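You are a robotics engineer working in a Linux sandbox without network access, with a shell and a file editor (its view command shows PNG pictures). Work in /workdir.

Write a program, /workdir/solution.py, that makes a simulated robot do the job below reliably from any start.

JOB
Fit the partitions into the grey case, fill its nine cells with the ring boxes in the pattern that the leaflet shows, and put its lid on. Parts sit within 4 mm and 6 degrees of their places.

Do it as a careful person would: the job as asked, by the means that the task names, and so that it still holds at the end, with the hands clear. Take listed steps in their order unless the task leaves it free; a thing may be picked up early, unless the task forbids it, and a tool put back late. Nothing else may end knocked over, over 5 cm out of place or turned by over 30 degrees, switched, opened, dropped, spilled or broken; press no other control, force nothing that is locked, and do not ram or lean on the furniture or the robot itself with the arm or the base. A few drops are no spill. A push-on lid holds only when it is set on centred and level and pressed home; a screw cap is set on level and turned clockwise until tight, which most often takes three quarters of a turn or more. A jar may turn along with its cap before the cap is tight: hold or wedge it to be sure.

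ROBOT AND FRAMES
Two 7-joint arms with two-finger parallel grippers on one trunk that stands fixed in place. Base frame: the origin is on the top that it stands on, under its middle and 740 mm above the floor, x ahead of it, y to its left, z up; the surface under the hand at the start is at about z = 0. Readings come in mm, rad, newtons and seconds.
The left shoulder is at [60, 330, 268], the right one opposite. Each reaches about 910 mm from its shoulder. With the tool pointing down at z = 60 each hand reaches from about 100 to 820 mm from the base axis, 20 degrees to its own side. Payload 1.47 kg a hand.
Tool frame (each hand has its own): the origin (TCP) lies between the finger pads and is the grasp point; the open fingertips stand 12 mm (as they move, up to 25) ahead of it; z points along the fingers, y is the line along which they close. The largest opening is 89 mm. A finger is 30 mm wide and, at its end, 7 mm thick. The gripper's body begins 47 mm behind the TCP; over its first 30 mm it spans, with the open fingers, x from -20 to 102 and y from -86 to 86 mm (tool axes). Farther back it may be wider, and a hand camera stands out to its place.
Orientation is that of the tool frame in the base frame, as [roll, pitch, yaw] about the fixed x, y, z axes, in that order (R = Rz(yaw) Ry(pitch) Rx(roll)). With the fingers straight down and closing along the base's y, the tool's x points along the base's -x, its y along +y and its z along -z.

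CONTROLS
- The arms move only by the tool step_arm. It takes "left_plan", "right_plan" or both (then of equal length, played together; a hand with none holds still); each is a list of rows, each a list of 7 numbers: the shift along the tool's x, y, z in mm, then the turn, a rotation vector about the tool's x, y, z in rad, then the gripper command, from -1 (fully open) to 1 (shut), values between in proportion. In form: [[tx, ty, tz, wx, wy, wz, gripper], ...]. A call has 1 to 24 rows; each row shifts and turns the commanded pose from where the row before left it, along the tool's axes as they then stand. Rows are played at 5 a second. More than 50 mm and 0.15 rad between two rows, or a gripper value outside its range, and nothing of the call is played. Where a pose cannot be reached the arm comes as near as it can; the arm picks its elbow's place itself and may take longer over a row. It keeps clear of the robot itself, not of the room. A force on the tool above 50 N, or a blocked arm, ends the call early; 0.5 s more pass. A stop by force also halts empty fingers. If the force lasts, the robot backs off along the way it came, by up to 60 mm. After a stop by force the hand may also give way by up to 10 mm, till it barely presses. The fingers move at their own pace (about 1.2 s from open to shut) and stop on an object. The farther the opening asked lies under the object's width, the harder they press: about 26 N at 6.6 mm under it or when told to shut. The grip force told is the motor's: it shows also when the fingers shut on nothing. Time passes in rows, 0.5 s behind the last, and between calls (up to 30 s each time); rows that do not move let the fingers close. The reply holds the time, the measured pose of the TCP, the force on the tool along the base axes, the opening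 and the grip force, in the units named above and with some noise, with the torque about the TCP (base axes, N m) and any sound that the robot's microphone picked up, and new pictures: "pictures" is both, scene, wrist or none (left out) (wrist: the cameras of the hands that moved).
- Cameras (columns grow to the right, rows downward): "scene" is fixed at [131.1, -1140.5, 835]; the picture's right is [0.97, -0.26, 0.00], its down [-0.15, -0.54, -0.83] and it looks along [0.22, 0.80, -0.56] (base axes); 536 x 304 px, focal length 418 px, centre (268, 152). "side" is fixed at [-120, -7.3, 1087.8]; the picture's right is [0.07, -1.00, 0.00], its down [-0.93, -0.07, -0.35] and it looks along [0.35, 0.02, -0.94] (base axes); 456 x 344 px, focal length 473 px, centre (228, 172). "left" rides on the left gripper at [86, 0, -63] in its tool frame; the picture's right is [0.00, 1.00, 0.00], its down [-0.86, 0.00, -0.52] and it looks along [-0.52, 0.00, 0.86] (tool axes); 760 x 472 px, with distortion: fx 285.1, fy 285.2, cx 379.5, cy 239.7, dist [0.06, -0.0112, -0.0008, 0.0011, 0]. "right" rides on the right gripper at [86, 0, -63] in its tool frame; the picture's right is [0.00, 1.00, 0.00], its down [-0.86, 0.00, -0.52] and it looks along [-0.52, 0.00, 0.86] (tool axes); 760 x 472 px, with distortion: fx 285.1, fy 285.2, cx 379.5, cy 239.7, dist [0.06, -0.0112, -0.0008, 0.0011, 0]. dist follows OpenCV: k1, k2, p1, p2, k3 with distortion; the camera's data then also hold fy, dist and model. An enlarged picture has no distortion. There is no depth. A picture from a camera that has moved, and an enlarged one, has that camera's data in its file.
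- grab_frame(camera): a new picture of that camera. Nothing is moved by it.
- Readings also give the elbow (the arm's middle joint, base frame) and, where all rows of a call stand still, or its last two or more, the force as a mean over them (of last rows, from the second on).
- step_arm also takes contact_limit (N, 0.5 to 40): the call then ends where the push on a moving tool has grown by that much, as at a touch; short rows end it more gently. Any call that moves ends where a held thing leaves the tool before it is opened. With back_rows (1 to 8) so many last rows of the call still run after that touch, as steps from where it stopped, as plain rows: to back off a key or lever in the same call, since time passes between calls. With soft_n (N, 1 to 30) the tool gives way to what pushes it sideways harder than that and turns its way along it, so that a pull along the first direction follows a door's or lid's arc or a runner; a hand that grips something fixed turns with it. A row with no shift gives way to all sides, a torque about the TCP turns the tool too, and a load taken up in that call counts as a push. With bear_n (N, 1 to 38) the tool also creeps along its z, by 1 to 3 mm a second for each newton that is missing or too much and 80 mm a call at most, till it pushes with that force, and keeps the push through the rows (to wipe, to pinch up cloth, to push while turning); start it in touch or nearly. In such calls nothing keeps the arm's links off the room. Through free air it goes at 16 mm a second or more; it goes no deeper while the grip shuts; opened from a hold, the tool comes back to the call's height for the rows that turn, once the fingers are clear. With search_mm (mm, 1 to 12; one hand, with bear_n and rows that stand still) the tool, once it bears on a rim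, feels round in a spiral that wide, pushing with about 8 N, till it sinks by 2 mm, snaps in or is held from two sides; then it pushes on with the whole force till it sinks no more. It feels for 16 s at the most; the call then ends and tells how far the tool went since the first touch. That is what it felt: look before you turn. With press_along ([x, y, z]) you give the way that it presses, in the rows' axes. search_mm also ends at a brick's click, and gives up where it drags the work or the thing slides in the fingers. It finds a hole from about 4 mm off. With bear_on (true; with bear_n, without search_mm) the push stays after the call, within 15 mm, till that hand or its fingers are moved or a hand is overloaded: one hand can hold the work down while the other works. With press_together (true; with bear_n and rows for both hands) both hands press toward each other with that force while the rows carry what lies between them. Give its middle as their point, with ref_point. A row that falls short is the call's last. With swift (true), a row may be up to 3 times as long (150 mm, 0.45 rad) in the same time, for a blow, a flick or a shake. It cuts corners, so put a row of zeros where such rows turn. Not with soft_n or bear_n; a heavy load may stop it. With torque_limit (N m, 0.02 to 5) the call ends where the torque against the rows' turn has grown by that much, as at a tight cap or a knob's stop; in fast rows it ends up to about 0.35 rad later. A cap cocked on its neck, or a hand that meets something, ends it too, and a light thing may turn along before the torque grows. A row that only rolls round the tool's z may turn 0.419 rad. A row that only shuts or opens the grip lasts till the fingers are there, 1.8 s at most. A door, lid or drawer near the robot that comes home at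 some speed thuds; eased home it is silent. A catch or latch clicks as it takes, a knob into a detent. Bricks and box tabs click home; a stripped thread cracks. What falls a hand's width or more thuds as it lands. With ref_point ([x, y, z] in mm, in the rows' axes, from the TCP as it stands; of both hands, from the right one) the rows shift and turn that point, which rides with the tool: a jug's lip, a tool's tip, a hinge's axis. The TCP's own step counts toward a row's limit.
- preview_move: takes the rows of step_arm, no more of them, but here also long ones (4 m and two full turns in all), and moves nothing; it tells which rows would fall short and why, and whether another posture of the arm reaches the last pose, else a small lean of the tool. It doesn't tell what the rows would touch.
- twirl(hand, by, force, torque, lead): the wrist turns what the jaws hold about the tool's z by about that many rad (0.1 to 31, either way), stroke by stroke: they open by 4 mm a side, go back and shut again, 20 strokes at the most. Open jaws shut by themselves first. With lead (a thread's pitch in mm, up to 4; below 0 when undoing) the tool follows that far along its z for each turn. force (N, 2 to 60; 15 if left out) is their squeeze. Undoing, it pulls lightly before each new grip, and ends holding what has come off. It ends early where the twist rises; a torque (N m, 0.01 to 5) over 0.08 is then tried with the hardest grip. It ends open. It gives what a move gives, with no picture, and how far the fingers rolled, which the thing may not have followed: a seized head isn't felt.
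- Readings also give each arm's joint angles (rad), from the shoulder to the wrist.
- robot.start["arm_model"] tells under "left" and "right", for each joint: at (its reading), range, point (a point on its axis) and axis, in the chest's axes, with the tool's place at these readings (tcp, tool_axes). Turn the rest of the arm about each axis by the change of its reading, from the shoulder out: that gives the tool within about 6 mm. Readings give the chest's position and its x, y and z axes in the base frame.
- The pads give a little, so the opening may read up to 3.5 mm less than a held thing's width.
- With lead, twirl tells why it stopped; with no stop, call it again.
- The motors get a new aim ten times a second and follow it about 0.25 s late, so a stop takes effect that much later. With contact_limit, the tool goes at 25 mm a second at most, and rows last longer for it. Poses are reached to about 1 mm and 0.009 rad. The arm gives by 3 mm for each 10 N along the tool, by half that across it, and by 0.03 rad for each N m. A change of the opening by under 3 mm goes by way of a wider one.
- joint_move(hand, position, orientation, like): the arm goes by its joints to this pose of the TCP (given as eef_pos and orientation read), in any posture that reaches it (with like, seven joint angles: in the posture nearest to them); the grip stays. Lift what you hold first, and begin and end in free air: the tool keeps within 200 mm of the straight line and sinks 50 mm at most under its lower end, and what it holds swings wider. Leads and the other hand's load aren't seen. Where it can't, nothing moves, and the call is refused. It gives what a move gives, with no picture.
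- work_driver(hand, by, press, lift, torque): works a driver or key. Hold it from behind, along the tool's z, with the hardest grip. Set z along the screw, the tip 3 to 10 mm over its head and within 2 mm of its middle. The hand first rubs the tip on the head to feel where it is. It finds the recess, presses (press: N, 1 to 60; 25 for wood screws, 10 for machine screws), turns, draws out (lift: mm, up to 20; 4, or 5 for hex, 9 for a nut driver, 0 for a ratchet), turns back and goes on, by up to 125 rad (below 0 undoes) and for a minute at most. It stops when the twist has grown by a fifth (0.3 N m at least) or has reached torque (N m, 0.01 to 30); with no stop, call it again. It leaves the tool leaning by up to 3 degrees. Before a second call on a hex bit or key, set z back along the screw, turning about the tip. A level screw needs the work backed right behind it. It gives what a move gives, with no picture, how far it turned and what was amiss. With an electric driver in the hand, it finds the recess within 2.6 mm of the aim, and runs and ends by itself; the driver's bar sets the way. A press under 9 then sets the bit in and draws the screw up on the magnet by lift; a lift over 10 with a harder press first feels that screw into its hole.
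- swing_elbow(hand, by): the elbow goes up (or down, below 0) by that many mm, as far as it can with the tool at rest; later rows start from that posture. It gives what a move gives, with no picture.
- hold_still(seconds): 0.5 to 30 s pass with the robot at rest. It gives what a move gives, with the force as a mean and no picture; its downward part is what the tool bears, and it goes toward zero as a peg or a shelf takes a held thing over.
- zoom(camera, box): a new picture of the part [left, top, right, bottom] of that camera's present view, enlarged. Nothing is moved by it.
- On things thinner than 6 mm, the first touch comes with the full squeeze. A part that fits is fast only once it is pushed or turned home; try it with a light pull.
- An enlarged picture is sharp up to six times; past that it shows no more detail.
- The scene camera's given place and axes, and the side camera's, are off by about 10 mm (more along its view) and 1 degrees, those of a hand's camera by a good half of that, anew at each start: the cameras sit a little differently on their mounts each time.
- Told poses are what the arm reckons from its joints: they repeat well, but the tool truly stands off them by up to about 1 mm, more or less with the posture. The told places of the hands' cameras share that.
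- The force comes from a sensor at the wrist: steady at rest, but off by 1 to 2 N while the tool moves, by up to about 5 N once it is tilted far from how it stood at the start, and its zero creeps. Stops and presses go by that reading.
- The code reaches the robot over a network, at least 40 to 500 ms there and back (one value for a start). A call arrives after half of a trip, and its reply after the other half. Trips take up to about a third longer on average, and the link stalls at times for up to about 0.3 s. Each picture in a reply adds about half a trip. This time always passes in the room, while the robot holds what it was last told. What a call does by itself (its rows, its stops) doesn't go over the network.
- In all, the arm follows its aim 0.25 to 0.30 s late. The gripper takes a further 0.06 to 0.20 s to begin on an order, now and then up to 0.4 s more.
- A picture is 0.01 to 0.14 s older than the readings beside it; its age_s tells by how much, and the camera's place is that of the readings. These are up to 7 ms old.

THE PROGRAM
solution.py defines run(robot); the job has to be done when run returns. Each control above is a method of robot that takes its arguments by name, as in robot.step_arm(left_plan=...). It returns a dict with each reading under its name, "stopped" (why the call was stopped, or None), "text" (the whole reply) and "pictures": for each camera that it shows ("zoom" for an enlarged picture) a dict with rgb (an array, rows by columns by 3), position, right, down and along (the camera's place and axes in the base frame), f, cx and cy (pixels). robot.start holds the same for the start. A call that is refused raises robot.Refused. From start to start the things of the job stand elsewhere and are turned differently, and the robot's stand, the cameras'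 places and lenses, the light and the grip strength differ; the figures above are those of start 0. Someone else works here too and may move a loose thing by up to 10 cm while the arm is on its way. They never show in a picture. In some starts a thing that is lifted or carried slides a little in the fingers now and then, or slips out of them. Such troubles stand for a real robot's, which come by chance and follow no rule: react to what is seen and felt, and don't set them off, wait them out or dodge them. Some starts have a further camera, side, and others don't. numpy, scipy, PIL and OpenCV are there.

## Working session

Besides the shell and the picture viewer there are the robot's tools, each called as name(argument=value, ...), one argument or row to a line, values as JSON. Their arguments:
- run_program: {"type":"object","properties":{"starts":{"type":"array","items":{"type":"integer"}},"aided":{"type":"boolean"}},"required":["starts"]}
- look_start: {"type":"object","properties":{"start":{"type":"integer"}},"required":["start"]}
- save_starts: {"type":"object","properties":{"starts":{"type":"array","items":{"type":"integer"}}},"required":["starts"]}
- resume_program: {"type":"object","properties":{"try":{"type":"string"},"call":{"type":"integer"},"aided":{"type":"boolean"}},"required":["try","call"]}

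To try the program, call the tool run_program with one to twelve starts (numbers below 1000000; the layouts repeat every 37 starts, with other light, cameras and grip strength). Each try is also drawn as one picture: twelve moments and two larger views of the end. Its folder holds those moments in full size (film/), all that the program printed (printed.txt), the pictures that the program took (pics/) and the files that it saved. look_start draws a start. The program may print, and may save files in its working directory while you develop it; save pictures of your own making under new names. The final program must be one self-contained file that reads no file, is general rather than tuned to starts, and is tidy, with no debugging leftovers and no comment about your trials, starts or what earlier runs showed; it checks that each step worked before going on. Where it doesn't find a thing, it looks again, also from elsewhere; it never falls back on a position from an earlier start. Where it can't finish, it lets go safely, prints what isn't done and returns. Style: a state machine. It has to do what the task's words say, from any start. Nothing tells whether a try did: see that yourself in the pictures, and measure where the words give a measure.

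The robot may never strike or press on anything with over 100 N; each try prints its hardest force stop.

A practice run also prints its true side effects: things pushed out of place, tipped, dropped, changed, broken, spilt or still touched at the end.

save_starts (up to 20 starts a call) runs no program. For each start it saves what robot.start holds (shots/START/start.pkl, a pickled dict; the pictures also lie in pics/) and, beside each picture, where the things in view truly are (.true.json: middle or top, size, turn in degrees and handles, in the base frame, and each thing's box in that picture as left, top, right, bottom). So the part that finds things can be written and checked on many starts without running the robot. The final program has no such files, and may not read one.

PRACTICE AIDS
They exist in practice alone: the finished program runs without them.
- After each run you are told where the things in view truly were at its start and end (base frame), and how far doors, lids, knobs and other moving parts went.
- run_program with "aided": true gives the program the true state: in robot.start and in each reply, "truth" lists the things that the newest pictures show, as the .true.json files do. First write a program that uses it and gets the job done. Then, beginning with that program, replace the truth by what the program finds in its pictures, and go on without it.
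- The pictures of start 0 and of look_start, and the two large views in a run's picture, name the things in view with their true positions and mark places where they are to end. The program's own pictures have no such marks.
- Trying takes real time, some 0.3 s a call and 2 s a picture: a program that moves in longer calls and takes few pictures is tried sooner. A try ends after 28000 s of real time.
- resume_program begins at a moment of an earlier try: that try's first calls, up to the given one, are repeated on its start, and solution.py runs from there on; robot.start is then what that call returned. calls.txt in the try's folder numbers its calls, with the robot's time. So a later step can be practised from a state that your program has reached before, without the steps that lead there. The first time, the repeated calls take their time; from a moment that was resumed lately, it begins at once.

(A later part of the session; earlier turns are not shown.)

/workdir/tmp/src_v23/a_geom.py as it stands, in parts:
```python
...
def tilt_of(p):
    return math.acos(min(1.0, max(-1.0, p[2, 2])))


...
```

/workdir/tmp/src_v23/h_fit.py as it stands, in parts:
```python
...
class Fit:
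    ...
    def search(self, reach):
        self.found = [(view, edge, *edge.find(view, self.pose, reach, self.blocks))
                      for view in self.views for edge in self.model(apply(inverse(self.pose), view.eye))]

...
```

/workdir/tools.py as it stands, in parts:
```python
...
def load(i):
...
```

```bash
cd /workdir && cat src/h_fit.py src/i_see.py src/j_boxes.py
```

```text
# ---------------------------------------------------------------- fitting edges

class Edge:
    """A straight edge in a thing's frame. Across it, toward out, its cue falls; with no cue any step counts.

    For a thin line the cue falls to both sides."""

    def __init__(self, a, b, out, cue, spacing=5.0, weight=1.0, thin=False):
        a, b = np.asarray(a, float), np.asarray(b, float)
        self.along = (b - a) / np.linalg.norm(b - a)
        trim = min(2.5, 0.35 * np.linalg.norm(b - a)) * self.along
        self.points = line_points(a + trim, b - trim, spacing)
        self.out, self.cue, self.weight, self.thin = np.asarray(out, float), cue, weight, thin

    def strength(self, colours, span):
        inner, middle, outer = slice(None, -2 * span), slice(span, -span), slice(2 * span, None)
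        level = colours if self.cue is None else self.cue(colours)
        if self.thin:
            return level[:, middle] - np.maximum(level[:, inner], level[:, outer])
        level = cv2.blur(level, (2 * span - 3, 1))
        fall = level[:, inner] - level[:, outer]
        return np.linalg.norm(fall, axis=2) / 2 if self.cue is None else fall

    def find(self, view, place, reach, blocks):
        """For the points in clear view: the points, the pixels of the nearby step (nan for none), the normals."""
        points = apply(place, self.points)
        pixels, ahead, beside = view.pixels(points + np.array([(0, 0, 0), self.along, self.out])[:, None] @ place[:3, :3].T)
        tangents = (ahead - pixels) / np.maximum(np.linalg.norm(ahead - pixels, axis=1, keepdims=True), 1e-6)
        normals = tangents[:, ::-1] * (1, -1)
        normals *= np.sign(((beside - pixels) * normals).sum(1, keepdims=True))
        span = 6 if self.thin else max(2, reach // 2)
        offsets = np.arange(-2 * reach - span - 1, 2 * reach + span + 2) / 2
        lanes = np.array([-1.0, 0.0, 1.0])[:, None, None, None] * tangents[:, None]
        colours, clear = view.at(pixels[:, None] + normals[:, None] * offsets[:, None] + lanes)
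        clear, offsets = clear.all(0), offsets[span:-span]
        clear = clear[:, :-2 * span] & clear[:, 2 * span:]
        strength = self.strength(colours.mean(0), span)
        peak = (strength * clear * np.exp(-0.5 * (offsets / reach) ** 2))[:, 1:-1].argmax(1) + 1
        before, top, after = (strength[np.arange(len(peak)), peak + i] for i in (-1, 0, 1))
        offset = offsets[peak] + np.clip(0.25 * (before - after) / np.minimum(before - 2 * top + after, -1e-6), -1, 1)
        found = pixels + normals * np.where((top > 5) & (top > 0.97 * np.maximum(before, after)), offset, np.nan)[:, None]
        shown = clear[:, len(offsets) // 2] & ~hidden(view.eye, points, blocks)
        return self.points[shown], found[shown], normals[shown]


def hidden(eye, points, blocks):
    """Which points lie behind one of the blocks, or close beside its outline."""
    result = np.zeros(len(points), bool)
    for place, half in blocks:
        start = apply(inverse(place), eye)
        rays = apply(inverse(place), points) - start + 1e-9
        low, high = (-half - 1.5 - start) / rays, (half + 1.5 - start) / rays
        enter, leave = np.minimum(low, high).max(1), np.maximum(low, high).min(1)
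        result |= (enter < leave) & (enter < 0.97) & (leave > 0)
    return result


class Fit:
    """The pose at which a model's edges fall on those in the pictures.

    model(eye) gives the edges to be seen from a point of the thing's frame. loose tells how far the pose may be off
    along and about its own axes, and blocks what may stand in the way."""

    MOUNT_LOOSE = np.array([6.0, 6.0, 6.0, 0.012, 0.012, 0.012])

    def __init__(self, views, model, start, loose, reaches=(8, 4, 2), blocks=()):
        self.views, self.model, self.start, self.loose, self.blocks = views, model, start, np.asarray(loose, float), blocks
        self.pose, self.change, self.found = start, np.zeros(6), []
        for reach in reaches:
            self.search(reach)
            self.solve(max(0.5, reach / 5))

    def search(self, reach):
        self.found = [(view, edge, *edge.find(view, self.pose, reach, self.blocks))
                      for view in self.views for edge in self.model(apply(inverse(self.pose), view.eye))]

    def solve(self, scale, calibrate=False):
        """Moves the pose, and with calibrate also the camera on its hand, to suit the steps that were found."""
        arm, batches = self.views[0].arm, []
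        spread = np.r_[self.loose, self.MOUNT_LOOSE * calibrate]
        values, free = np.r_[self.change, arm.mount_error], spread > 0
        for view in self.views:
            columns = [np.concatenate(column) for column in zip(*(
                (points, pixels, normals, np.full(len(points), edge.weight))
                for source, edge, points, pixels, normals in self.found if source is view))]
            batches.append((view, *(column[np.isfinite(columns[1][:, 0])] for column in columns)))

        def misses(scaled):
            values[free] = scaled * spread[free]
            place, parts = self.start @ nudge(values[:6]), [scaled]
            for view, points, pixels, normals, weights in batches:
                miss = ((view.pixels(apply(place, points), view.told @ nudge(values[6:])) - pixels) * normals).sum(1)
                parts.append(weights * np.sign(miss) * np.sqrt(np.log1p((miss / scale) ** 2)))
            return np.concatenate(parts)

        best = least_squares(misses, values[free] / spread[free], method="lm", xtol=1e-3, ftol=1e-4, max_nfev=200)
        values[free] = best.x * spread[free]
        self.pose, self.change, arm.mount_error = self.start @ nudge(values[:6]), values[:6], values[6:]

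    def support(self, chosen=lambda edge: True, within=1.5):
        """Of the chosen edges: how many points have a step where the model puts them, and how many are in view."""
        hits = shown = 0
        for view, edge, points, pixels, normals in self.found:
            if chosen(edge) and len(points):
                miss = ((view.pixels(apply(self.pose, points)) - pixels) * normals).sum(1)
                hits, shown = hits + int((np.abs(miss) < within).sum()), shown + len(points)
        return hits, shown

    def quality(self, least=10, **options):
        """The share of the edges in view that fit; it counts as if at least so many points were in view."""
        hits, shown = self.support(**options)
        return hits / max(shown, least)


def calibrate(fits):
    """Finds how a camera truly sits on its hand from the fits of one thing in several views; gives the joint fit."""
    joint = Fit([fit.views[0] for fit in fits], fits[0].model, fits[0].start, ON_TABLE, (), fits[0].blocks)
    for fit in fits:
        turn = inverse(joint.pose) @ fit.pose
        flip = np.array([-1, -1, 1]) if turn[0, 0] < 0 else 1
        joint.found += [(view, edge, points * flip, pixels, normals) for view, edge, points, pixels, normals in fit.found]
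    joint.solve(20.0, calibrate=True)
    for reach in (3, 2, 2):
        joint.solve(1.0, calibrate=True)
        joint.search(reach)
    joint.solve(0.5, calibrate=True)
    return joint


def of(*materials):
    return lambda rgb: 40 * share(rgb, *materials)


def mix(red, green, blue):
    return lambda rgb: rgb @ np.array([red, green, blue], np.float32)


def ring(corners, cue, sign=1, **options):
    """The edges of a level polygon round the origin whose corners run anticlockwise."""
    return [Edge(a, b, sign * np.cross(b - a, UP) / np.linalg.norm(b - a), cue, **options)
            for a, b in zip(corners, np.roll(corners, -1, 0))]


def outline(half, cue, eye):
    """The edges of a block that stand against the background; very short ones count more."""
    edges, axes = [], np.eye(3)
    for i, side_j, side_k in itertools.product(range(3), (1, -1), (1, -1)):
        j, k = (i + 1) % 3, (i + 2) % 3
        if (side_j * eye[j] > half[j]) != (side_k * eye[k] > half[k]):
            corner = side_j * axes[j] + side_k * axes[k]
            edges.append(Edge((corner - axes[i]) * half, (corner + axes[i]) * half, corner, cue,
                              weight=2.5 if half[i] < 2 else 1.0))
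    return edges


# ---------------------------------------------------------------- finding things

ON_TABLE = np.array([15.0, 15.0, 0, 0, 0, 0.15])
# The leaflet's figure of the packed case from above, measured up the page and to the left from the middle of its foot.
FIGURE_MIDDLE, FIGURE_HALF, FIGURE_PITCH = (48.0, -102.0, 0.0), np.array([34.0, 41.5]), (21.0, 26.0)


def paper(rgb):
    return share(rgb, "grey", "cream") * np.clip((rgb[..., 1] - 70) / 30, 0, 1)


def signed(cue):
    return lambda rgb: 2 * cue(rgb) - 1


def bare_table(rgb):
    return (np.abs(tint_of(rgb) - np.mean(TINTS["table"], 0)).max(-1) < 0.075) * (rgb[..., 1] > 25) * 1.0


def sheet_under(views, step, reach=520):
    eyes = np.array([view.eye for view in views]) * (1, 1, 0)
    return Sheet((eyes.max(0) + eyes.min(0)) / 2, (eyes.max(0) - eyes.min(0))[:2] / 2 + reach, step)


def table_reach(view):
    """How far ahead and to the left bare table top is seen: there is no wall before that.

    Only wide areas count, since the leaflet has small green prints."""
    small = cv2.resize(view.rgb, None, fx=0.5, fy=0.5, interpolation=cv2.INTER_AREA)
    bare = cv2.morphologyEx(bare_table(cv2.blur(small, (3, 3))).astype(np.uint8), cv2.MORPH_OPEN, np.ones((7, 7)))
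    _, labels, sizes, _ = cv2.connectedComponentsWithStats(bare)
    bare *= sizes[labels, cv2.CC_STAT_AREA] > 2500
    points = view.on_level(np.argwhere(bare)[:, ::-1] * 2 + 0.5, 0) if bare.any() else np.zeros((0, 3))
    points = points[np.linalg.norm(points - view.eye, axis=1) < 2.6 * view.eye[2]]
    return np.sort(points[:, :2], 0)[-20] if len(points) > 100 else np.full(2, -math.inf)


def case_edges(eye):
    """The outer edge of the rim, but not where the wall under it shows as a sliver that would blur it."""
    edges = ring(rectangle(*CASE_HALF, CASE_RIM), mix(0, 0, 1), spacing=7)
    return [edge for edge in edges if not 0.012 < (eye - edge.points[0]) @ edge.out / (eye[2] - CASE_RIM) < 0.12 + eye[2] / 1500]


def fit_case(view, start, loose, blocks=()):
    """First by the border of its grey, which nothing inside the case can mimic, then by the rim's edge."""
    border = ring(rectangle(*CASE_HALF, CASE_RIM), of("grey", "cream"), spacing=10)
    rough = Fit([view], lambda eye: border, start, loose, (26, 12, 6), blocks)
    return Fit([view], case_edges, rough.pose, loose, (6, 3, 2), blocks)


def find_case(views, least=70):
    """The empty case, with at least so many points of its rim in view: a pale floor in a wooden holder on the table."""
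    sheet = sheet_under(views, 4.0)
    pale, = sheet.layers(views, CASE_RIM / 2, signed(paper))
    wood, bare = sheet.layers(views, HOLDER_TOP, lambda rgb: share(rgb, "wood"), signed(bare_table))
    patches = [(pale, 1.0, [(0, 0, *(CASE_HALF - 10))]), (wood, 1.0, frame_patch(*CASE_HALF, 12)),
               (bare, 0.5, frame_patch(*(HOLDER_HALF + 4), 12))]
    for _, place in sheet.match(patches, np.radians(np.arange(-84, 91, 6)), 0.7, 150)[:3]:
        view = min(views, key=lambda view: np.linalg.norm(view.pixels(place[:3, 3]) - view.centre + (0, 60)))
        for leeway in (1.0, 0.2):
            fit = fit_case(view, place, ON_TABLE + leeway * np.array([0, 0, 8, 0.01, 0.01, 0]))
            if fit.quality(least) > 0.7:
                fit.start = flat_pose(*place_on_level(view, fit.pose, 0), wrap(yaw_of(fit.pose), math.pi))
                return fit
    return None


def place_on_level(view, place, z):
    """The point at height z on the line from the camera through the pose."""
    return view.eye + (place[:3, 3] - view.eye) * (z - view.eye[2]) / (place[2, 3] - view.eye[2])


def find_leaflet(view, far_wall):
    """The foot of the leaflet's stand, as (score, pose): bare table in front and at both sides, paper behind."""
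    sheet = sheet_under([view], 4.0)
    pale, bare = sheet.layers([view], 0, signed(paper), signed(bare_table))
    half = LEAFLET_HALF_WIDTH
    patches = [(pale, 1.0, [(12, 0, 10, half)]), (pale, -0.5, [(-7, 0, 5, half)]), (bare, 0.3, [(-12, 0, 10, half)]),
               (pale, 0.3, [(8, side * (half - 12), 6, 10) for side in (1, -1)]),
               (pale, -0.3, [(6, side * (half + 16), 6, 10) for side in (1, -1)])]
    found = sheet.match(patches, np.radians(np.arange(-24, 25, 2)), 1.2, 300)
    return next((foot for foot in found if foot[1][0, 3] < far_wall - 80), (0.0, None))


def read_pattern(view, leaflet):
    """The colours of the cells in the leaflet's figure; None unless all of them are in plain view."""
    sheet, page = Sheet(FIGURE_MIDDLE, 80, 1.5), leaflet @ pose(matrix=rot((0, LEAFLET_LEAN - math.pi / 2, 0)))
    level = np.log(view.sample(apply(page, sheet.points))[0][..., 1] + 3)
    patches = [(level, 1.0, frame_patch(*(FIGURE_HALF + 2), 4)), (level, -1.0, frame_patch(*(FIGURE_HALF - 3), 3))]
    beside_ribbon = [(x, y) for x in (-4, 0, 4) for y in (-7, -5, 5, 7)]
    spots = np.array([[(*(np.multiply(cell, FIGURE_PITCH) + spot), 0) for spot in beside_ribbon] for cell in CELLS])
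    for _, figure in sheet.match(patches, [0], 0.45, 60):
        colours, clear = view.sample(apply(page @ figure, spots))
        unlike = np.linalg.norm(tint_of(colours.mean(1))[:, None] - list(INKS.values()), axis=2)
        if clear.all() and unlike.min(1).max() < 0.15:
            return tuple(BOX_COLOURS[ink] for ink in unlike.argmin(1))
    return None


# ---------------------------------------------------------------- finding ring boxes

PRINT_FRAME = 21.5, 14.5
PRINT_DIAMOND = np.array([(5.8, 0, 20), (0, 6.8, 20), (-5.8, 0, 20), (0, -6.8, 20)])


def ink(colour):
    """A cue that is high on the print: gold on the dark boxes, brown on the pale ones."""
    return mix(-0.5, -0.5, 0) if colour in ("cream", "yellow") else mix(0.5, 0.5, 0)


def box_print(colour, scale=1.0):
    frame = ring(rectangle(*PRINT_FRAME, HALF["box"][2]) * scale, ink(colour), spacing=3.5, thin=True)
    return frame + ring(PRINT_DIAMOND * scale, ink(colour), spacing=2.0)


def fit_held_box(view, colour, start, loose):
    """The pose of a box between the fingers, which squeeze it a little, by its outline and its print; or None."""
    scale, pressed = np.ones(3), np.abs(view.tool[:3, 1] @ start[:3, :2]).argmax()
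    scale[pressed] = np.clip(view.width / (2 * HALF["box"][pressed]), 0.95, 1)
    border = functools.partial(outline, (HALF["box"] - (0.5, 0.5, 0)) * scale, of(colour))

    def model(eye):
        return border(eye) + box_print(colour, scale) * int(eye[2] - HALF["box"][2] > 0.2 * np.linalg.norm(eye))

    fit = Fit([view], model, Fit([view], border, start, loose, (22, 10)).pose, loose, (5, 3, 2))
    return fit.pose if fit.quality(25, within=2) > 0.5 else None


def box_colour(view, place):
    angles = np.linspace(0, 2 * math.pi, 24, endpoint=False)
    around = np.column_stack([10.5 * np.cos(angles), 10.5 * np.sin(angles), np.full(24, HALF["box"][2])])
    colours, clear = view.sample(apply(place, around))
    if clear.mean() < 0.5:
        return None
    middle = np.median(colours[clear], 0)
    return max(BOX_COLOURS, key=lambda colour: share(middle, colour, *["grey"] * (colour == "cream")))


def diamonds(view, sheet, top):
    """Small spots that are lighter or darker than the even ground round them, at the height top."""
    level, = sheet.layers([view], top, lambda rgb: np.log(rgb[..., 0] + rgb[..., 1] + 20))
    radius = np.linalg.norm(Sheet((0, 0, 0), 12, sheet.step).points, axis=2)
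    spot, band = (1.0 * mask / mask.sum() for mask in (radius < 3.5, (radius > 8.5) & (radius < 12)))
    ground = cv2.filter2D(level, -1, band)
    rough = np.sqrt(np.abs(cv2.filter2D(level * level, -1, band) - ground * ground))
    score = (np.abs(cv2.filter2D(level, -1, spot) - ground) - 1.5 * rough) * (ground > 3)
    for row, column in sheet.peaks(score, 0.08, 25)[:40]:
        near = slice(max(0, row - 5), row + 6), slice(max(0, column - 5), column + 6)
        weights = np.abs(level[near] - ground[row, column])
        weights = np.maximum(weights - 0.5 * weights.max(), 0)[..., None]
        yield (sheet.points[near] * weights).sum((0, 1)) / weights.sum() + UP * top


def find_boxes(view, sheet, level):
    """Upright boxes with their middle near that level: a diamond, and round it the printed frame at some turn and height."""
    boxes, top = [], level + HALF["box"][2]
    yaws, heights = np.radians(np.arange(0, 180, 3)), top + np.array([0, -7, 7, 15, 24])
    frame = np.array([np.vstack([edge.points + shift * edge.out for edge in box_print("red")[:4]])
                      for shift in (0, -2.5, 2.5)]) * (1, 1, 0)
    turned = np.einsum("yij,lpj->lypi", turns(2, yaws), frame)
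    for spot in diamonds(view, sheet, top):
        colour = box_colour(view, pose(spot - UP * HALF["box"][2]))
        if colour is None:
            continue
        tops = np.array([place_on_level(view, pose(spot), z) for z in heights])
        colours, clear = view.sample(turned[:, None] + tops[:, None, None])
        on, inside, outside = ink(colour)(colours)
        score = (np.clip(on - np.maximum(inside, outside), 0, 12) * clear.all(0)).mean(2)
        height, turn = np.unravel_index(score.argmax(), score.shape)
        if score.max() > 2:
            start = flat_pose(*tops[height] - UP * HALF["box"][2], yaws[turn])
            fit = Fit([view], lambda eye: box_print(colour), start, (4, 4, 8, 0.03, 0.03, 0.1), (4, 3, 2))
            if fit.quality(36) > 0.7:
                boxes.append(Part("box", fit.pose, colour))
    return boxes
```

```bash
cd /workdir && cat src/k_flat.py src/k_loose.py src/l_survey.py
```

```text
# ---------------------------------------------------------------- finding partitions and the lid

LID_FRAME, RIBBON_HALF = 16.5, 7.0
LIT_CARD = mix(1, 0, -0.6)


def any_card(rgb):
    return np.minimum(rgb[..., 0] - rgb[..., 2], 40) * share(rgb, "card", "cream")


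def fit_partition(view, kind, start, loose):
    """The pose of a partition that is seen from near, or None: first across, then along by an end that is in view."""
    half = HALF[kind]
    model = functools.partial(outline, half, any_card)
    fit = Fit([view], model, start, np.r_[0, loose[1:]], (22, 10, 5))
    eye = apply(inverse(fit.pose), view.eye)[0]
    shifts = np.arange(-20, 20, 0.5)
    for end in np.sign([eye, -eye]) if loose[0] else ():
        line = [(end * (half[0] + shift), 0, half[2] * np.sign(half[0] - end * eye)) for shift in shifts]
        colours, clear = view.sample(apply(fit.pose, line))
        shift = shifts[np.cumsum((any_card(colours) - 10) * clear).argmax()]
        if clear[np.abs(shifts) < 4].all() and clear[np.abs(shifts - shift) < 2].all():
            if abs(shift) > 18:
                return None
            fit = Fit([view], model, fit.pose @ pose((end * shift, 0, 0)), loose, (5, 3))
            break
    return fit.pose if fit.quality(20, within=2) > 0.6 else None


def fit_seated_partition(view, kind, seat):
    """The pose of a partition in its slots, seen from the side; either end may have stayed up on the rim."""
    half = HALF[kind]
    slope = math.asin((CASE_RIM - CASE_FLOOR) / (2 * half[0]))
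    starts = [seat @ pose(UP * half[0] * abs(math.sin(angle)), rot((0, angle, 0))) for angle in (0, slope, -slope)]
    fits = [Fit([view], functools.partial(outline, half, any_card), start, (1, 0.5, 3, 0, 0.03, 0.003), (6, 3)) for start in starts]
    best = max(fits, key=lambda fit: fit.quality(30))
    return best.pose if best.quality(30) > 0.5 else None


def card_lines(view, sheet, level):
    """Thin lines of card at the height of a partition's top, as (score, kind, pose of the partition)."""
    bright, card = sheet.layers([view], level + HALF["long"][2], LIT_CARD, lambda rgb: share(rgb, "card", "cream"))
    ridge = cv2.morphologyEx(cv2.GaussianBlur(bright, (0, 0), 0.6), cv2.MORPH_TOPHAT, np.ones((7, 7))) * card
    lines = cv2.HoughLines((ridge > 9).astype(np.uint8), 1, math.pi / 360, int(90 / sheet.step))
    along = np.arange(-np.hypot(*ridge.shape), np.hypot(*ridge.shape), 0.5)
    for distance, angle in [] if lines is None else lines[:150, 0]:
        cells = np.outer(along, (-math.sin(angle), math.cos(angle))) + distance * np.array([math.cos(angle), math.sin(angle)])
        profile = cv2.remap(ridge, cells[None].astype(np.float32), None, cv2.INTER_LINEAR)[0]
        profile = np.minimum(profile, 10) + 0.05 * profile - 5
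        for kind in ("long", "short"):
            score = np.convolve(profile, np.ones(int(4 * HALF[kind][0] / sheet.step)), "same") * sheet.step / 2
            column, row = cells[score.argmax()]
            yield score.max(), kind, flat_pose(*sheet.points[0, 0] + (row * sheet.step, column * sheet.step, level), -angle)


def find_partitions(view, sheet, level):
    """Upright partitions, with their middle at that level, that are seen steeply and with both ends free."""
    parts, tried = [], []
    for score, kind, place in sorted(card_lines(view, sheet, level), key=lambda line: -line[0]):
        if score < 500 or any((np.abs(apply(inverse(other), place[:3, 3])[:2]) < (120, 14)).all() for other in tried):
            continue
        tried.append(place)
        beyond = apply(place, [(side * (HALF[kind][0] + gap), 0, HALF[kind][2]) for side in (1, -1) for gap in (0, 7, 14)])
        if view.sample(beyond)[1].all() and view.steepness(beyond).min() > 0.5 and view.steepness(place[:3, 3]) > 0.8:
            fit = Fit([view], lambda eye: ring(rectangle(*HALF[kind]), LIT_CARD), place, (5, 3, 0, 0, 0, 0.03), (5, 3, 2))
            if fit.quality(66, within=2) > 0.6:
                parts.append(Part(kind, fit.pose))
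    return parts


@functools.cache
def lid_top():
    half = HALF["lid"]
    edges = ring(rectangle(*half), None, spacing=7) + ring(rectangle(*(half - (LID_FRAME, LID_FRAME, 0))), None, spacing=7)
    for side, end in itertools.product((1, -1), repeat=2):
        edges.append(Edge((side * RIBBON_HALF, end * 25, half[2]), (side * RIBBON_HALF, end * half[1], half[2]),
                          (side, 0, 0), mix(1, -1, 0), spacing=4))
    return edges + [Edge((-RIBBON_HALF, end * half[1], half[2]), (RIBBON_HALF, end * half[1], half[2]), (0, end, 0),
                         mix(1, -1, 0), spacing=3) for end in (1, -1)]


def fit_lid(view, start, loose, reaches=(20, 12, 6, 3, 2)):
    """The lid's pose, or None. One frame width along the ribbon the edges fit nearly as well, so those poses are tried too."""
    fits = [Fit([view], lambda eye: lid_top(), start, loose, reaches)]
    fits += [Fit([view], lambda eye: lid_top(), fits[0].pose @ pose((0, shift, 0)), loose, (5, 3, 2))
             for shift in (LID_FRAME, -LID_FRAME)]
    best = max(fits, key=lambda fit: fit.quality(150))
    return best.pose if best.quality(150) > 0.6 else None


def lid_spots(view, sheet, level):
    """Where the lid may lie, bow up, with its middle near that level: a red ribbon across a grey frame."""
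    half = HALF["lid"]
    red, grey = sheet.layers([view], level + half[2], lambda rgb: share(rgb, "red"), signed(lambda rgb: share(rgb, "grey")))
    patches = [(red, 1.0, [(0, 0, RIBBON_HALF, half[1])]),
               (red, -1.0, [(side * 22, end * 60, 6, 28) for side in (1, -1) for end in (1, -1)]),
               (grey, 0.5, frame_patch(half[0] - LID_FRAME, half[1] - LID_FRAME, LID_FRAME))]
    return [raised(place, level) for _, place in sheet.match(patches, np.radians(np.arange(0, 180, 4)), 0.65, 150)[:2]]


def find_lid(view, sheet, level):
    for place in lid_spots(view, sheet, level):
        place = fit_lid(view, place, (8, 8, 5, 0.02, 0.02, 0.06), (10, 6, 3, 2))
        if place is not None:
            return [Part("lid", place)]
    return []


# ---------------------------------------------------------------- finding parts that have fallen

TABLE_BACK = -20.0
BOX_SEAM = 4.0
LID_LEANING = 36.0  # the height of its middle when it has come down on the packed case with one side


def surface(part):
    return of(part.colour) if part.kind == "box" else any_card


def known_blocks(table):
    return [(place, half + 2) for part in table.parts for place, half in part.blocks] + table.stands()


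def case_walls(table):
    return tray_blocks(table.case, CASE_HALF, CASE_WALL, CASE_RIM)


def spot_fallen(view, table, part):
    """The rough place of a patch of the part's colour and size that no known part explains, or None."""
    if part.kind == "lid":
        return next(iter(lid_spots(view, sheet_under([view], 4.0, 400), LID_LEANING)), None)
    sheet, (length, narrow, wide) = sheet_under([view], 2.0, 300), part.half
    own, = sheet.layers([view], 0, lambda rgb: surface(part)(rgb) > 20)
    beyond = view.eye + 1.04 * (sheet.points.reshape(-1, 3) - view.eye)
    own *= ~hidden(view.eye, beyond, known_blocks(table)).reshape(own.shape)
    own *= (sheet.points[..., 1] > table.fence - 30) & (sheet.points[..., 0] > TABLE_BACK)
    rim = 14 if part.kind == "box" else 8
    patches = [(own, 0.8, [(0, 0, length - 4, narrow)]), (own, 0.2, [(0, 0, length, wide)]),
               (own, -0.8, frame_patch(length + rim, wide + rim, 8))]
    found = sheet.match(patches, np.radians(np.arange(0, 180, 3)), 0.42, 100)
    return found[0][1] if found else None


def notch_mark(view, part, place):
    """How well the picture agrees with this way up for a partition, which has its notches at one edge."""
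    along, opens = NOTCH[part.kind]
    spots = [[(end * along, 0, edge * opens * depth) for end in (1, -1) for depth in (5, 7, 9)] for edge in (-1, 1)]
    return np.subtract(*any_card(view.sample(apply(place, spots))[0]).mean(1))


def top_mark(view, part, place):
    """How well the picture agrees with this way up for a box, which has a diamond on top and a seam round its upper half."""
    eye, score = apply(inverse(place), view.eye), 0.0
    facing = np.abs(eye) - part.half > 0.2 * np.linalg.norm(eye)
    if facing[2] and eye[2] > 0:
        angles = np.linspace(0, 2 * math.pi, 12, endpoint=False)
        spots = [np.column_stack([radius * np.cos(angles), radius * np.sin(angles), np.full(12, part.half[2])]) for radius in (2, 10.5)]
        colours, clear = view.sample(apply(place, spots))
        score += clear.all() * (min(30, np.subtract(*np.median(ink(part.colour)(colours), 1))) - 4)
    for axis in np.flatnonzero(facing[:2]):
        across, along = np.eye(3)[[axis, 1 - axis]] * part.half
        line = np.sign(eye[axis]) * across + np.linspace(-0.7, 0.7, 20)[:, None] * along
        colours, clear = view.sample(apply(place, line + UP * (BOX_SEAM + np.arange(-4.5, 4.6, 0.5))[:, None, None]))
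        shade = 100 * np.log(colours.sum(2) + 10).mean(1)
        score += clear.all() * np.clip((np.minimum(shade[:-10], shade[10:]) - shade[5:-5]).max() - 0.5, -0.5, 5)
    return score


def stencil(view, part):
    """The view with the part's colour made bright and all else dark; for a box, thin lines of that colour are left out."""
    level = surface(part)(view.rgb).astype(np.float32)
    twin = copy.copy(view)
    twin.clear = view.clear
    twin.rgb = cv2.merge([cv2.morphologyEx(level, cv2.MORPH_OPEN, np.ones((3, 3) if part.kind == "box" else (1, 1)))] * 3)
    return twin


class Silhouette:
    """Scores poses of a block by how much unexplained area of its colour, less other area, it covers in a view."""

    CORNERS = np.array(list(itertools.product((-1, 1), repeat=3)))
    FACES = np.array([(0, 1, 3, 2), (4, 6, 7, 5), (0, 4, 5, 1), (2, 3, 7, 6), (0, 2, 6, 4), (1, 5, 7, 3)])

    def __init__(self, view, table, part):
        self.view, self.half = view, part.half
        own = np.clip(view.rgb[..., 0] / 20 - 1, -1, 1) * view.clear
        others = [(other.pose, other.half + 2, str(other) != str(part)) for other in table.parts]
        for place, half, unlike in others + [(*wall, True) for wall in case_walls(table)]:
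            covered = np.zeros(own.shape, np.uint8)
            corners = view.pixels(apply(place, self.CORNERS * half))
            cv2.fillConvexPoly(covered, cv2.convexHull(corners.astype(np.int32)), 1)
            own[covered > 0] = np.maximum(own[covered > 0], -0.15) * unlike
        self.sums = np.cumsum(own, 1, np.float32)

    def scores(self, centres, turned):
        """The sum over each face that is turned to the camera is taken along the face's border."""
        corners = self.view.pixels(centres[:, None] + self.CORNERS * self.half @ turned.transpose(0, 2, 1))
        start = corners[:, self.FACES].astype(np.float32)
        run = np.roll(start, -1, 2) - start
        count = 5 + int(self.half.max() / 10)
        border = start[..., None, :] + run[..., None, :] * ((np.arange(count, dtype=np.float32) + 0.5) / count)[:, None]
        sums = cv2.remap(self.sums, border.reshape(len(centres), -1, 2), None, cv2.INTER_LINEAR, borderMode=cv2.BORDER_REPLICATE)
        faces = (sums.reshape(border.shape[:-1]).mean(3) * run[..., 1]).sum(2)
        facing = ((start[..., 0] + run[..., 0] / 2) * run[..., 1]).sum(2) < 0
        return -(faces * facing).sum(1)


def likely_poses(views, table, part, rough):
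    """Poses that suit the views, the best first: many are tried at random, and the best of them are bettered step by step."""
    silhouettes, dice = [Silhouette(view, table, part) for view in views], np.random.default_rng(0)

    def scores(centres, turned):
        centres[:, 2] = np.maximum(centres[:, 2], np.abs(turned[:, 2]) @ part.half - 1)
        return sum(silhouette.scores(centres, turned) for silhouette in silhouettes)

    count, kept = 4000, 24
    centres = np.array([place_on_level(views[0], rough, z) for z in dice.uniform(0, 70, count)]) + dice.normal(0, 10, (count, 3))
    spread = 3.0 if part.kind == "box" else 0.08
    turned = rough[:3, :3] @ Rotation.from_euler("xyz", dice.normal(0, (3.0, spread, spread), (count, 3))).as_matrix()
    best = np.argsort(-scores(centres, turned))[:kept]
    for size in np.geomspace(8, 0.8, 18):
        steps = dice.normal(0, size, (kept, 40, 6)) * dice.random((kept, 40, 1)) * (np.arange(40) > 0)[:, None]
        levers = np.hypot(np.roll(part.half, 1), np.roll(part.half, 2))
        centres = (centres[best, None] + steps[..., :3]).reshape(-1, 3)
        turned = np.repeat(turned[best], 40, 0) @ Rotation.from_rotvec(steps[..., 3:].reshape(-1, 3) / levers).as_matrix()
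        score = scores(centres, turned)
        best = score.reshape(kept, 40).argmax(1) + 40 * np.arange(kept)
    return [pose(centres[i], turned[i]) for i in best[np.argsort(-score[best])]]


def fit_leaning_lid(views, rough):
    """The pose of a lid that may rest on other things with any side or corner; or None."""
    starts = [flat_pose(*place_on_level(views[0], rough, LID_LEANING + rise), yaw_of(rough) + turn)
              for rise in (-16, 0, 18) for turn in (-0.1, 0, 0.1)]
    fits = [Fit(views, lambda eye: lid_top(), start, (10, 10, 10, 0.1, 0.1, 0.08), (20, 12, 6, 3, 2)) for start in starts]
    best = max(fits, key=lambda fit: fit.quality(300))
    return best.pose if best.quality(300) > 0.55 else None


def fit_fallen(views, table, part, rough):
    """The pose of a part that may lie in any way, from its outline in several views; or None."""
    if part.kind == "lid":
        return fit_leaning_lid(views, rough)
    model, stencils = functools.partial(outline, part.half, mix(1, 0, 0)), [stencil(view, part) for view in views]
    loose = (4, 4, 4, 0.15, 0.15, 0.15) if part.kind == "box" else (6, 4, 4, 0.3, 0.05, 0.05)
    fits = [Fit(stencils, model, start, loose, (12, 8, 4, 2), known_blocks(table) + case_walls(table))
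            for start in likely_poses(stencils, table, part, rough)[:8]]
    best = max(fits, key=lambda fit: fit.quality(60, within=1))
    if best.quality(60, within=2) < 0.55:
        return None
    rolled = [best.pose @ pose(matrix=rot((turn * math.pi / 2, 0, 0))) for turn in range(0, 4, 1 if part.kind == "box" else 2)]
    if part.kind != "box" and abs(best.pose[2, 2]) > 0.85:
        upright = min(rolled, key=tilt_of)
        roll = math.atan2(upright[2, 1], upright[2, 2])
        return upright @ pose(matrix=rot((-roll if abs(roll) < 0.12 else 0, 0, 0)))
    mark = top_mark if part.kind == "box" else notch_mark
    return max(rolled, key=lambda place: sum(mark(view, part, place) for view in views))


# ---------------------------------------------------------------- looking over the table

ROBOT_FEET = [(pose((x, y, 0)), np.full(3, 70.0)) for x, y in ((0, 0), (60, 330), (60, -330))]
NEAREST_LOOK = 150.0  # what lies nearer to the robot is seen from here, where the arm is not cramped


def resting(view, place, half, level):
    """The pose of a part whose top was measured, put right by knowing that it stands level at that height."""
    if abs(place[2, 3] - level) > 4 + np.linalg.norm(place[:3, 3] - view.eye) / 50 or tilt_of(place) > 0.07:
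        return place
    return levelled(pose(place_on_level(view, place @ pose(UP * half[2]), level + half[2]), place[:3, :3]), level)


def partition_level(view, table, place):
    """How high a partition's middle is: it stands in the case, in the wooden rack or on the table."""
    if table.in_case(place[:3, 3]):
        return CASE_FLOOR + HALF["long"][2]
    beside = apply(levelled(place, RACK_BED), [[(x, y, 0) for x in range(-60, 61, 10)] for y in (-14, -7, 7, 14)])
    colours, clear = view.sample(beside)
    return HALF["long"][2] + RACK_BED * bool((share(colours, "wood") * clear).mean(1).max() > 0.4)


def parts_in(view, table, centre, half, kinds):
    """The parts of those kinds that stand within a square on the table."""
    centre, found = centre * (1, 1, 0), []
    if "box" in kinds:
        found += find_boxes(view, Sheet(centre, half, 1.5), HALF["box"][2])
    if "lid" in kinds:
        found += find_lid(view, Sheet(centre, half + 100, 4.0), HALF["lid"][2])
    for part in found:
        part.pose = resting(view, part.pose, part.half, part.half[2] + CASE_FLOOR * table.in_case(part.pose[:3, 3]))
    if "long" in kinds or "short" in kinds:
        for part in find_partitions(view, Sheet(centre, half + 100, 1.5), RACK_BED + HALF["long"][2]):
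            level = partition_level(view, table, part.pose)
            part.pose = levelled(pose(place_on_level(view, raised(part.pose, part.half[2]), level + part.half[2]),
                                      part.pose[:3, :3]), level)
            found += [] if table.in_case(part.pose[:3, 3]) else [part]
    for part in found:
        part.seen_from = np.linalg.norm(part.pose[:3, 3] - view.eye)
    return [part for part in found if not hidden(view.eye, raised(part.pose, part.half[2])[None, :3, 3], table.leaflet_blocks())[0]]


class Survey:
    """Keeps track of where on the table a missing part could still be."""

    def __init__(self, table):
        self.table = table
        self.sheet = Sheet((400, table.case[1, 3] + 60, 20), (400, 540), 10.0)
        self.unseen = np.ones(self.sheet.points.shape[:2])
        self.promise = np.ones_like(self.unseen)
        self.coarseness = np.full_like(self.unseen, 1000.0)
        self.colours = np.zeros(self.sheet.points.shape, np.float32)
        self.disturbed = False

    def near(self, point, radius):
        return np.linalg.norm((self.sheet.points - point)[..., :2], axis=2) < radius

    def note(self, view):
        points = self.sheet.points
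        colours, clear = view.sample(points)
        clear &= ~hidden(view.eye, points.reshape(-1, 3), self.table.leaflet_blocks()).reshape(clear.shape)
        coarseness = np.linalg.norm(points - view.eye, axis=2) / np.maximum(view.steepness(points), 0.1)
        better = clear & (coarseness < self.coarseness)
        self.coarseness[better], self.colours[better] = coarseness[better], colours[better]
        self.unseen[clear & (coarseness < 700)] = 0

    def suspect(self, point):
        """Something was lost or moved near this point."""
        near, self.disturbed = self.near(point, 130), True
        self.unseen[near], self.promise[near], self.coarseness[near] = 6, 1, 1000
        self.unseen[self.near(point, 60)] = 30

    def gaps(self, things=()):
        """How far each cell is from the things, the walls and the stands."""
        cells = np.concatenate([self.sheet.points * (1, 1, 0), np.zeros(self.unseen.shape + (1,))], 2)[:, :, None]
        return block_gap(cells, [*things, *self.table.walls(), *self.table.stands()])

    def free_spots(self, point):
        """Places on the table with room round them, the ones near the point first."""
        bare = cv2.medianBlur((bare_table(self.colours) * (self.coarseness < 700)).astype(np.uint8), 5)
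        room = np.minimum(cv2.distanceTransform(bare, cv2.DIST_L2, 3) * self.sheet.step, self.gaps(self.table.things()[1:]))
        score = (np.minimum(room, 100) + 100 - 0.1 * np.linalg.norm(self.sheet.points - point, axis=2)) * (room > 55)
        return [self.sheet.points[cell] * (1, 1, 0) for cell in self.sheet.peaks(score, 0, 120)[:6]]

    def next_spot(self, seat):
        """The most promising spot: one with the part's colour that no known thing explains, or one not seen yet."""
        materials = {"box": (seat.colour,), "lid": ("red",)}.get(seat.kind, ("card", "wood"))
        hint = 25 * share(self.colours, *materials) + 1 - bare_table(self.colours)
        worth = self.unseen + hint * (self.coarseness < 1000) * (self.gaps(self.table.things()[1:]) > 25)
        worth *= self.promise * (self.gaps(ROBOT_FEET) > 15)
        spot = self.sheet.points[np.unravel_index(cv2.GaussianBlur(worth, (0, 0), 5).argmax(), worth.shape)]
        self.promise[self.near(spot, 110)] *= 0.03
        return np.r_[max(spot[0], NEAREST_LOOK), spot[1:]]
```

```bash
cd /workdir && sed -n 175,200p tail.py; cat runs/04[0-4]_start*/printed.txt | grep -i "worst" | sed 's/.*worst/worst/' | head -70; cat t_acc2.py | head -40
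```

```text
            case = spy.job.table.case
            parts = [x for x in spy.seen if "partition" in x["name"]]
            if len(parts) == 4:
                mid = np.mean([x["centre"][:2] for x in parts], 0)
                offs = [min((np.linalg.norm(np.array(x["centre"][:2]) - mid - s.local[:2, 3]) for x in spy.seen if f"{s.colour} ring box" in x["name"]), default=99) for s in spy.job.table.seats if s.kind == "box"]
                worst = f"box offs {np.array(offs)}"
        print(f"END t {spy.t:.0f} calls {spy.calls} pics {spy.pics} cpu {time.process_time():.0f} {worst}")
    open("log.txt", "w").write(buf.getvalue())
    print("\n".join(l[:150] for l in buf.getvalue().split("\n") if re.match("[a-zA-Z]", l))[-700:])
    pickle.dump(LOG, open("log2.pkl", "wb"))
from dev import *
import re
num=lambda s:np.array([float(x) for x in s.split()])
def study(gain,clip,keep):
    out={'held':[],'verify':[],'inspect':[]}
    for d in sys.argv[1:]:
        t=open(d+'/log.txt').read(); L=pickle.load(open(d+'/log2.pkl','rb'))
        est={}; 
        for b in t.split('\n[')[1:]:
            st=b.split('\n')[0].split('] ')[-1]
            if st not in('line_up','verify','inspect'): continue
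            for part in b.split('    pic ')[1:]:
                r=L[int(part.split()[0])]
                m=re.search(r'case ok (\w+) .* err \[(.*?)\]',part)
                tc=[x for x in r['truth'] if x['name']=='trade case']
                if not m or not tc: continue
                tc=np.array(tc[0]['centre'][:2]); meas=num(m[2])+tc
                old=est.get(r['arm'],meas)
                if m[1]=='True':
                    step=meas-old; n=np.linalg.norm(step); step=step*min(1,clip/max(n,1e-9))
                    now=old+gain*step; est[r['arm']]=old+keep*step
                else: now=old
                ce=now-tc
                if st=='line_up' and r['part'][0]=='box':
                    h=re.search(r'held: \[.*?err \[(.*?)\]',part)
                    if h: out['held'].append(num(h[1])[:2]-ce)
                elif st!='line_up':
                    for h in re.findall(r'measure \w+ ring box: \[.*?err \[(.*?)\]',part): out[st].append(num(h)[:2]-ce)
    print(f'gain {gain} clip {clip} keep {keep}',*[f"{k} sd {np.sqrt(np.mean(np.square(v),0))} p {np.percentile(np.linalg.norm(v,axis=1),[90,99,100])}" for k,v in out.items()],sep=' | ')
for g,c,k in((1,9,1),(.7,9,.3),(.5,9,.3),(.5,9,.5),(.3,9,.3),(.2,9,.2),(.7,1.5,.3),(.5,1.5,.3),(.5,1.5,.5),(1,1,.3),(1,.7,.3)): study(g,c,k)
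```

```bash
cd /workdir && python - <<'E'
import glob,re,numpy as np
allo=[]
for d in sorted(glob.glob('runs/0[3-4]*_start*')):
    try: t=open(d+'/printed.txt').read()
    except: continue
    m=re.search(r'box offs \[(.*?)\]',t)
    if m:
        o=np.array([float(x) for x in m[1].split()])
        if len(o)==9: allo.append((d,o))
for pre in sorted({d[5:8] for d,_ in allo}):
    a=np.array([o for d,o in allo if d[5:8]==pre]); a=a[a.max(1)<20]
    if len(a): print(pre,len(a),'rms %.2f'%np.sqrt((a**2).mean()),'max',np.sort(a.max(1)).round(1))
E
```

```text
030 1 rms 1.93 max [2.2]
035 1 rms 1.42 max [2.7]
037 4 rms 1.88 max [2.2 2.6 3.  3.1]
038 6 rms 1.58 max [1.8 2.3 2.4 2.5 2.8 3.2]
040 12 rms 1.65 max [1.2 2.  2.1 2.1 2.2 2.5 2.5 2.8 2.9 3.  3.2 3.4]
042 5 rms 1.56 max [2.1 2.2 2.5 2.6 3.2]
```

```bash
cd /workdir && python - <<'E'
from dev import *
import re,glob
num=lambda s:np.array([float(x) for x in s.split()])
rows=[]
for d in sorted(glob.glob('runs/040_start*')+glob.glob('runs/042_start*')+glob.glob('runs/038_start*')):
    t=open(d+'/log.txt').read(); L=pickle.load(open(d+'/log2.pkl','rb'))
    held=None
    for b in t.split('\n[')[1:]:
        st=b.split('\n')[0].split('] ')[-1]
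        if st not in('line_up','verify'): continue
        for part in b.split('    pic ')[1:]:
            r=L[int(part.split()[0])]
            if r['part'][0]!='box': continue
            m=re.search(r'case ok (\w+) .* err \[(.*?)\]',part)
            if not m: continue
            if st=='line_up':
                h=re.search(r'held: \[.*?err \[(.*?)\]',part)
                held=(num(h[1])[:2],num(m[2]),r['tool'],r['arm']) if h else None
            elif held:
                h=re.search(r'measure \w+ ring box: \[(.*?)\].*?err \[(.*?)\]',part)
                ip=re.search(r'in_place (\w+): \[(.*?)\]',part)
                tc=[x for x in r['truth'] if x['name']=='trade case']
                if not h or not tc or not ip: continue
                true=num(h[1])[:2]-num(h[2])[:2]
                rel=true-np.array(tc[0]['centre'][:2])
                off=rel-np.round(rel/(56,68))*(56,68)
                mo=num(ip[2])[:2]; mo=np.array([-mo[1],mo[0]])
                T=held[2]
                rows.append(dict(run=d,off=off,held=held[0],case=held[1],ver=num(h[2])[:2],vcase=num(m[2]),mo=mo,tx=T[:2,0],ty=T[:2,1],arm=held[3],tilt=180-math.degrees(tilt_of(T))))
                held=None
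rows=[r for r in rows if np.linalg.norm(r['off'])<6]
A=lambda k:np.array([r[k] for r in rows])
rms=lambda v:np.sqrt((v**2).mean(0)).round(2)
print(len(rows),'true off',rms(A('off')),'mean',A('off').mean(0))
print('held err',rms(A('held')),A('held').mean(0),'case err',rms(A('case')),A('case').mean(0),'diff',rms(A('held')-A('case')))
res=A('off')+A('held')-A('case')
print('execution residual',rms(res))
print('verify err',rms(A('ver')-A('vcase')),'measured off',rms(A('mo')))
tool=lambda v:np.c_[(v*A('tx')).sum(1)/np.linalg.norm(A('tx'),axis=1),(v*A('ty')).sum(1)]
for k,v in (('off',A('off')),('held',A('held')),('case',A('case')),('res',res),('ver',A('ver')),('vcase',A('vcase')),('mo',A('mo'))):
    for arm in('left','right'):
        s=A('arm')==arm
        print(k,arm,'tool axes mean',tool(v)[s].mean(0).round(2),'sd',tool(v)[s].std(0).round(2),end=' | ')
    print()
print('corr off vs measured',[np.polyfit(A('mo')[:,i],A('off')[:,i],1).round(2) for i in (0,1)],[np.corrcoef(A('mo')[:,i],A('off')[:,i])[0,1].round(2) for i in (0,1)])
pickle.dump(rows,open('tmp/accrows.pkl','wb'))
E
```

```text
223 true off [1.02 1.27] mean [-0.22 -0.25]
held err [0.77 0.93] [-0.13 -0.1 ] case err [0.76 0.99] [-0.26 -0.25] diff [0.59 0.95]
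execution residual [0.87 1.  ]
verify err [0.51 0.67] measured off [0.86 1.08]
off left tool axes mean [0.59 0.12] sd [1.15 0.95] | off right tool axes mean [0.05 0.13] sd [1.31 1.01] | 
held left tool axes mean [-0.18  0.16] sd [0.79 0.7 ] | held right tool axes mean [-0.08  0.08] sd [1.06 0.81] | 
case left tool axes mean [0.36 0.27] sd [0.82 0.69] | case right tool axes mean [0.06 0.05] sd [1.1  0.76] | 
res left tool axes mean [0.05 0.01] sd [0.94 0.85] | res right tool axes mean [-0.09  0.16] sd [1.03 0.93] | 
ver left tool axes mean [0.25 0.08] sd [0.78 0.67] | ver right tool axes mean [ 0.28 -0.02] sd [0.86 0.76] | 
vcase left tool axes mean [0.36 0.25] sd [0.86 0.69] | vcase right tool axes mean [0.19 0.06] sd [1.03 0.77] | 
mo left tool axes mean [ 0.46 -0.05] sd [0.98 0.77] | mo right tool axes mean [0.1  0.05] sd [1.17 0.83] | 
corr off vs measured [array([ 1.04, -0.26]), array([ 0.99, -0.1 ])] [np.float64(0.9), np.float64(0.84)]
```

```bash
cd /workdir && python - <<'E'
import pickle,numpy as np
rows=pickle.load(open('tmp/accrows.pkl','rb'))
def tool(r,v): return np.array([v@r['tx']/np.linalg.norm(r['tx']),v@r['ty']])
for frame in('tool','world'):
  for gain in (0,0.2,0.3,0.4,0.5):
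    out=[];b={}
    for r in rows:
        k=(r['run'],r['arm']); old=b.get(k,np.zeros(2))
        f=(lambda v:tool(r,v)) if frame=='tool' else (lambda v:v)
        out.append(f(r['off'])-old); b[k]=old+gain*(f(r['mo'])-old)
    out=np.array(out); n=np.linalg.norm(out,axis=1)
    print(frame,gain,np.sqrt((out**2).mean(0)).round(2),np.percentile(n,[90,97,100]).round(2))
t=np.array([r['tilt'] for r in rows]); n=np.array([np.linalg.norm(r['off']) for r in rows])
for lo,hi in((0,5),(5,20),(20,50)):
    s=(t>=lo)&(t<hi); print(lo,hi,s.sum(),np.sqrt((n[s]**2).mean()) if s.any() else None)
m=np.array([np.linalg.norm(r['mo']) for r in rows])
print('measured>',[(x,(m>x).mean().round(3),n[m<=x].max().round(2)) for x in(2.0,2.2,2.4,2.7)])
E
```

```text
tool 0 [1.3  0.98] [2.24 3.16 4.47]
tool 0.2 [1.19 0.89] [2.24 2.83 4.09]
tool 0.3 [1.18 0.87] [2.27 2.81 3.9 ]
tool 0.4 [1.18 0.87] [2.26 2.77 3.7 ]
tool 0.5 [1.19 0.87] [2.31 2.86 3.51]
world 0 [1.02 1.27] [2.24 3.16 4.47]
world 0.2 [0.9  1.22] [2.24 2.87 4.51]
world 0.3 [0.88 1.22] [2.24 2.86 4.73]
world 0.4 [0.87 1.24] [2.24 2.97 4.97]
world 0.5 [0.87 1.26] [2.31 3.03 5.21]
0 5 200 1.6155494421403511
5 20 22 1.7837651700316894
20 50 1 1.0
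measured> [(2.0, np.float64(0.103), np.float64(4.12)), (2.2, np.float64(0.049), np.float64(4.12)), (2.4, np.float64(0.04), np.float64(4.12)), (2.7, np.float64(0.013), np.float64(4.12))]
```

```bash
cd /workdir && python - <<'E'
import pickle,numpy as np
np.set_printoptions(precision=1,suppress=True)
rows=pickle.load(open('tmp/accrows.pkl','rb'))
for r in sorted(rows,key=lambda r:-np.linalg.norm(r['off']))[:16]:
    print(r['run'],r['arm'],'off',r['off'],'measured',r['mo'],'held err',r['held'],'case',r['case'],'ver',r['ver'],'vcase',r['vcase'],'tx',r['tx'],'tilt %.0f'%r['tilt'])
E
```

```text
runs/042_start35 right off [-2.  4.] measured [-1.6  3. ] held err [1. 1.] case [-0.1  2.9] ver [0.4 2. ] vcase [0.  2.7] tx [0. 1.] tilt 0
runs/040_start19 right off [1. 4.] measured [0.8 1.8] held err [ 0.  -0.8] case [1.3 3.7] ver [ 0.  -1.2] vcase [0.1 0.6] tx [-0. -1.] tilt 0
runs/038_start10 left off [-1. -3.] measured [-0.1 -1.9] held err [ 1.  -0.1] case [ 0.1 -2. ] ver [ 1.2 -0.6] vcase [ 0.2 -1.8] tx [-0. -1.] tilt 0
runs/038_start8 left off [1. 3.] measured [2.1 2.4] held err [0.1 0.3] case [0.1 1.1] ver [1.1 0.7] vcase [0.  1.3] tx [ 1. -0.] tilt 14
runs/040_start12 right off [-1. -3.] measured [-1.  -2.5] held err [-1.1  1. ] case [-1.4  1.5] ver [-1.2  0.8] vcase [-1.2  0.4] tx [-0.  1.] tilt 0
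runs/040_start21 left off [ 1. -3.] measured [ 0.1 -2.1] held err [-0.4 -0. ] case [ 0.1 -1.3] ver [-0.7 -0.3] vcase [ 0.1 -1.1] tx [-0. -1.] tilt 0
runs/040_start22 left off [3. 1.] measured [2.8 1. ] held err [-1.2  0.1] case [0.7 0.1] ver [0.8 0.3] vcase [1.  0.1] tx [ 1. -0.] tilt 0
runs/042_start33 right off [-1. -3.] measured [ 0.2 -2.1] held err [ 0.9 -0.2] case [-0.2 -1.3] ver [ 0.9 -0.8] vcase [-0.2 -1.5] tx [ 0. -1.] tilt 0
runs/038_start10 left off [ 0. -3.] measured [ 0.1 -1.9] held err [ 1.  -0.2] case [ 1.2 -1.8] ver [ 0.6 -1. ] vcase [ 0.3 -1.8] tx [-0. -1.] tilt 0
runs/040_start12 right off [-3.  0.] measured [-2.4 -0.3] held err [-0.9  0.6] case [-0.8  1.4] ver [-0.4  1. ] vcase [-0.7  1.3] tx [ 1. -0.] tilt 1
runs/042_start33 left off [ 0. -3.] measured [-0.1 -2.1] held err [-0.4 -1. ] case [-0.8 -1.2] ver [-0.7 -0.2] vcase [-0.8 -1.2] tx [-0. -1.] tilt 7
runs/038_start4 left off [-2.  2.] measured [-1.7  1.7] held err [ 0.5 -1.6] case [-0.3 -0.7] ver [ 0.9 -1.2] vcase [ 0.3 -0.9] tx [-0. -1.] tilt 0
runs/038_start4 right off [-2. -2.] measured [-0.7 -1.1] held err [ 0.7 -1.1] case [-0.7  0.4] ver [ 0.9 -0.2] vcase [-0.3 -1.2] tx [ 1. -0.] tilt 14
runs/038_start8 right off [-2.  2.] measured [-1.4  1.7] held err [0.7 1.2] case [-0.1  1.9] ver [0.7 1.1] vcase [0.1 1.4] tx [0. 1.] tilt 0
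runs/040_start13 left off [-2. -2.] measured [-1.4 -1.1] held err [ 0.6 -0.1] case [-0.4 -1.2] ver [-0.2 -0.3] vcase [-0.7 -1.1] tx [-0. -1.] tilt 0
runs/040_start19 left off [-2. -2.] measured [-1.2 -1.5] held err [-0.2 -1. ] case [-0.8 -2.2] ver [-0.3 -1.5] vcase [-1.  -2.2] tx [ 0. -1.] tilt 0
```

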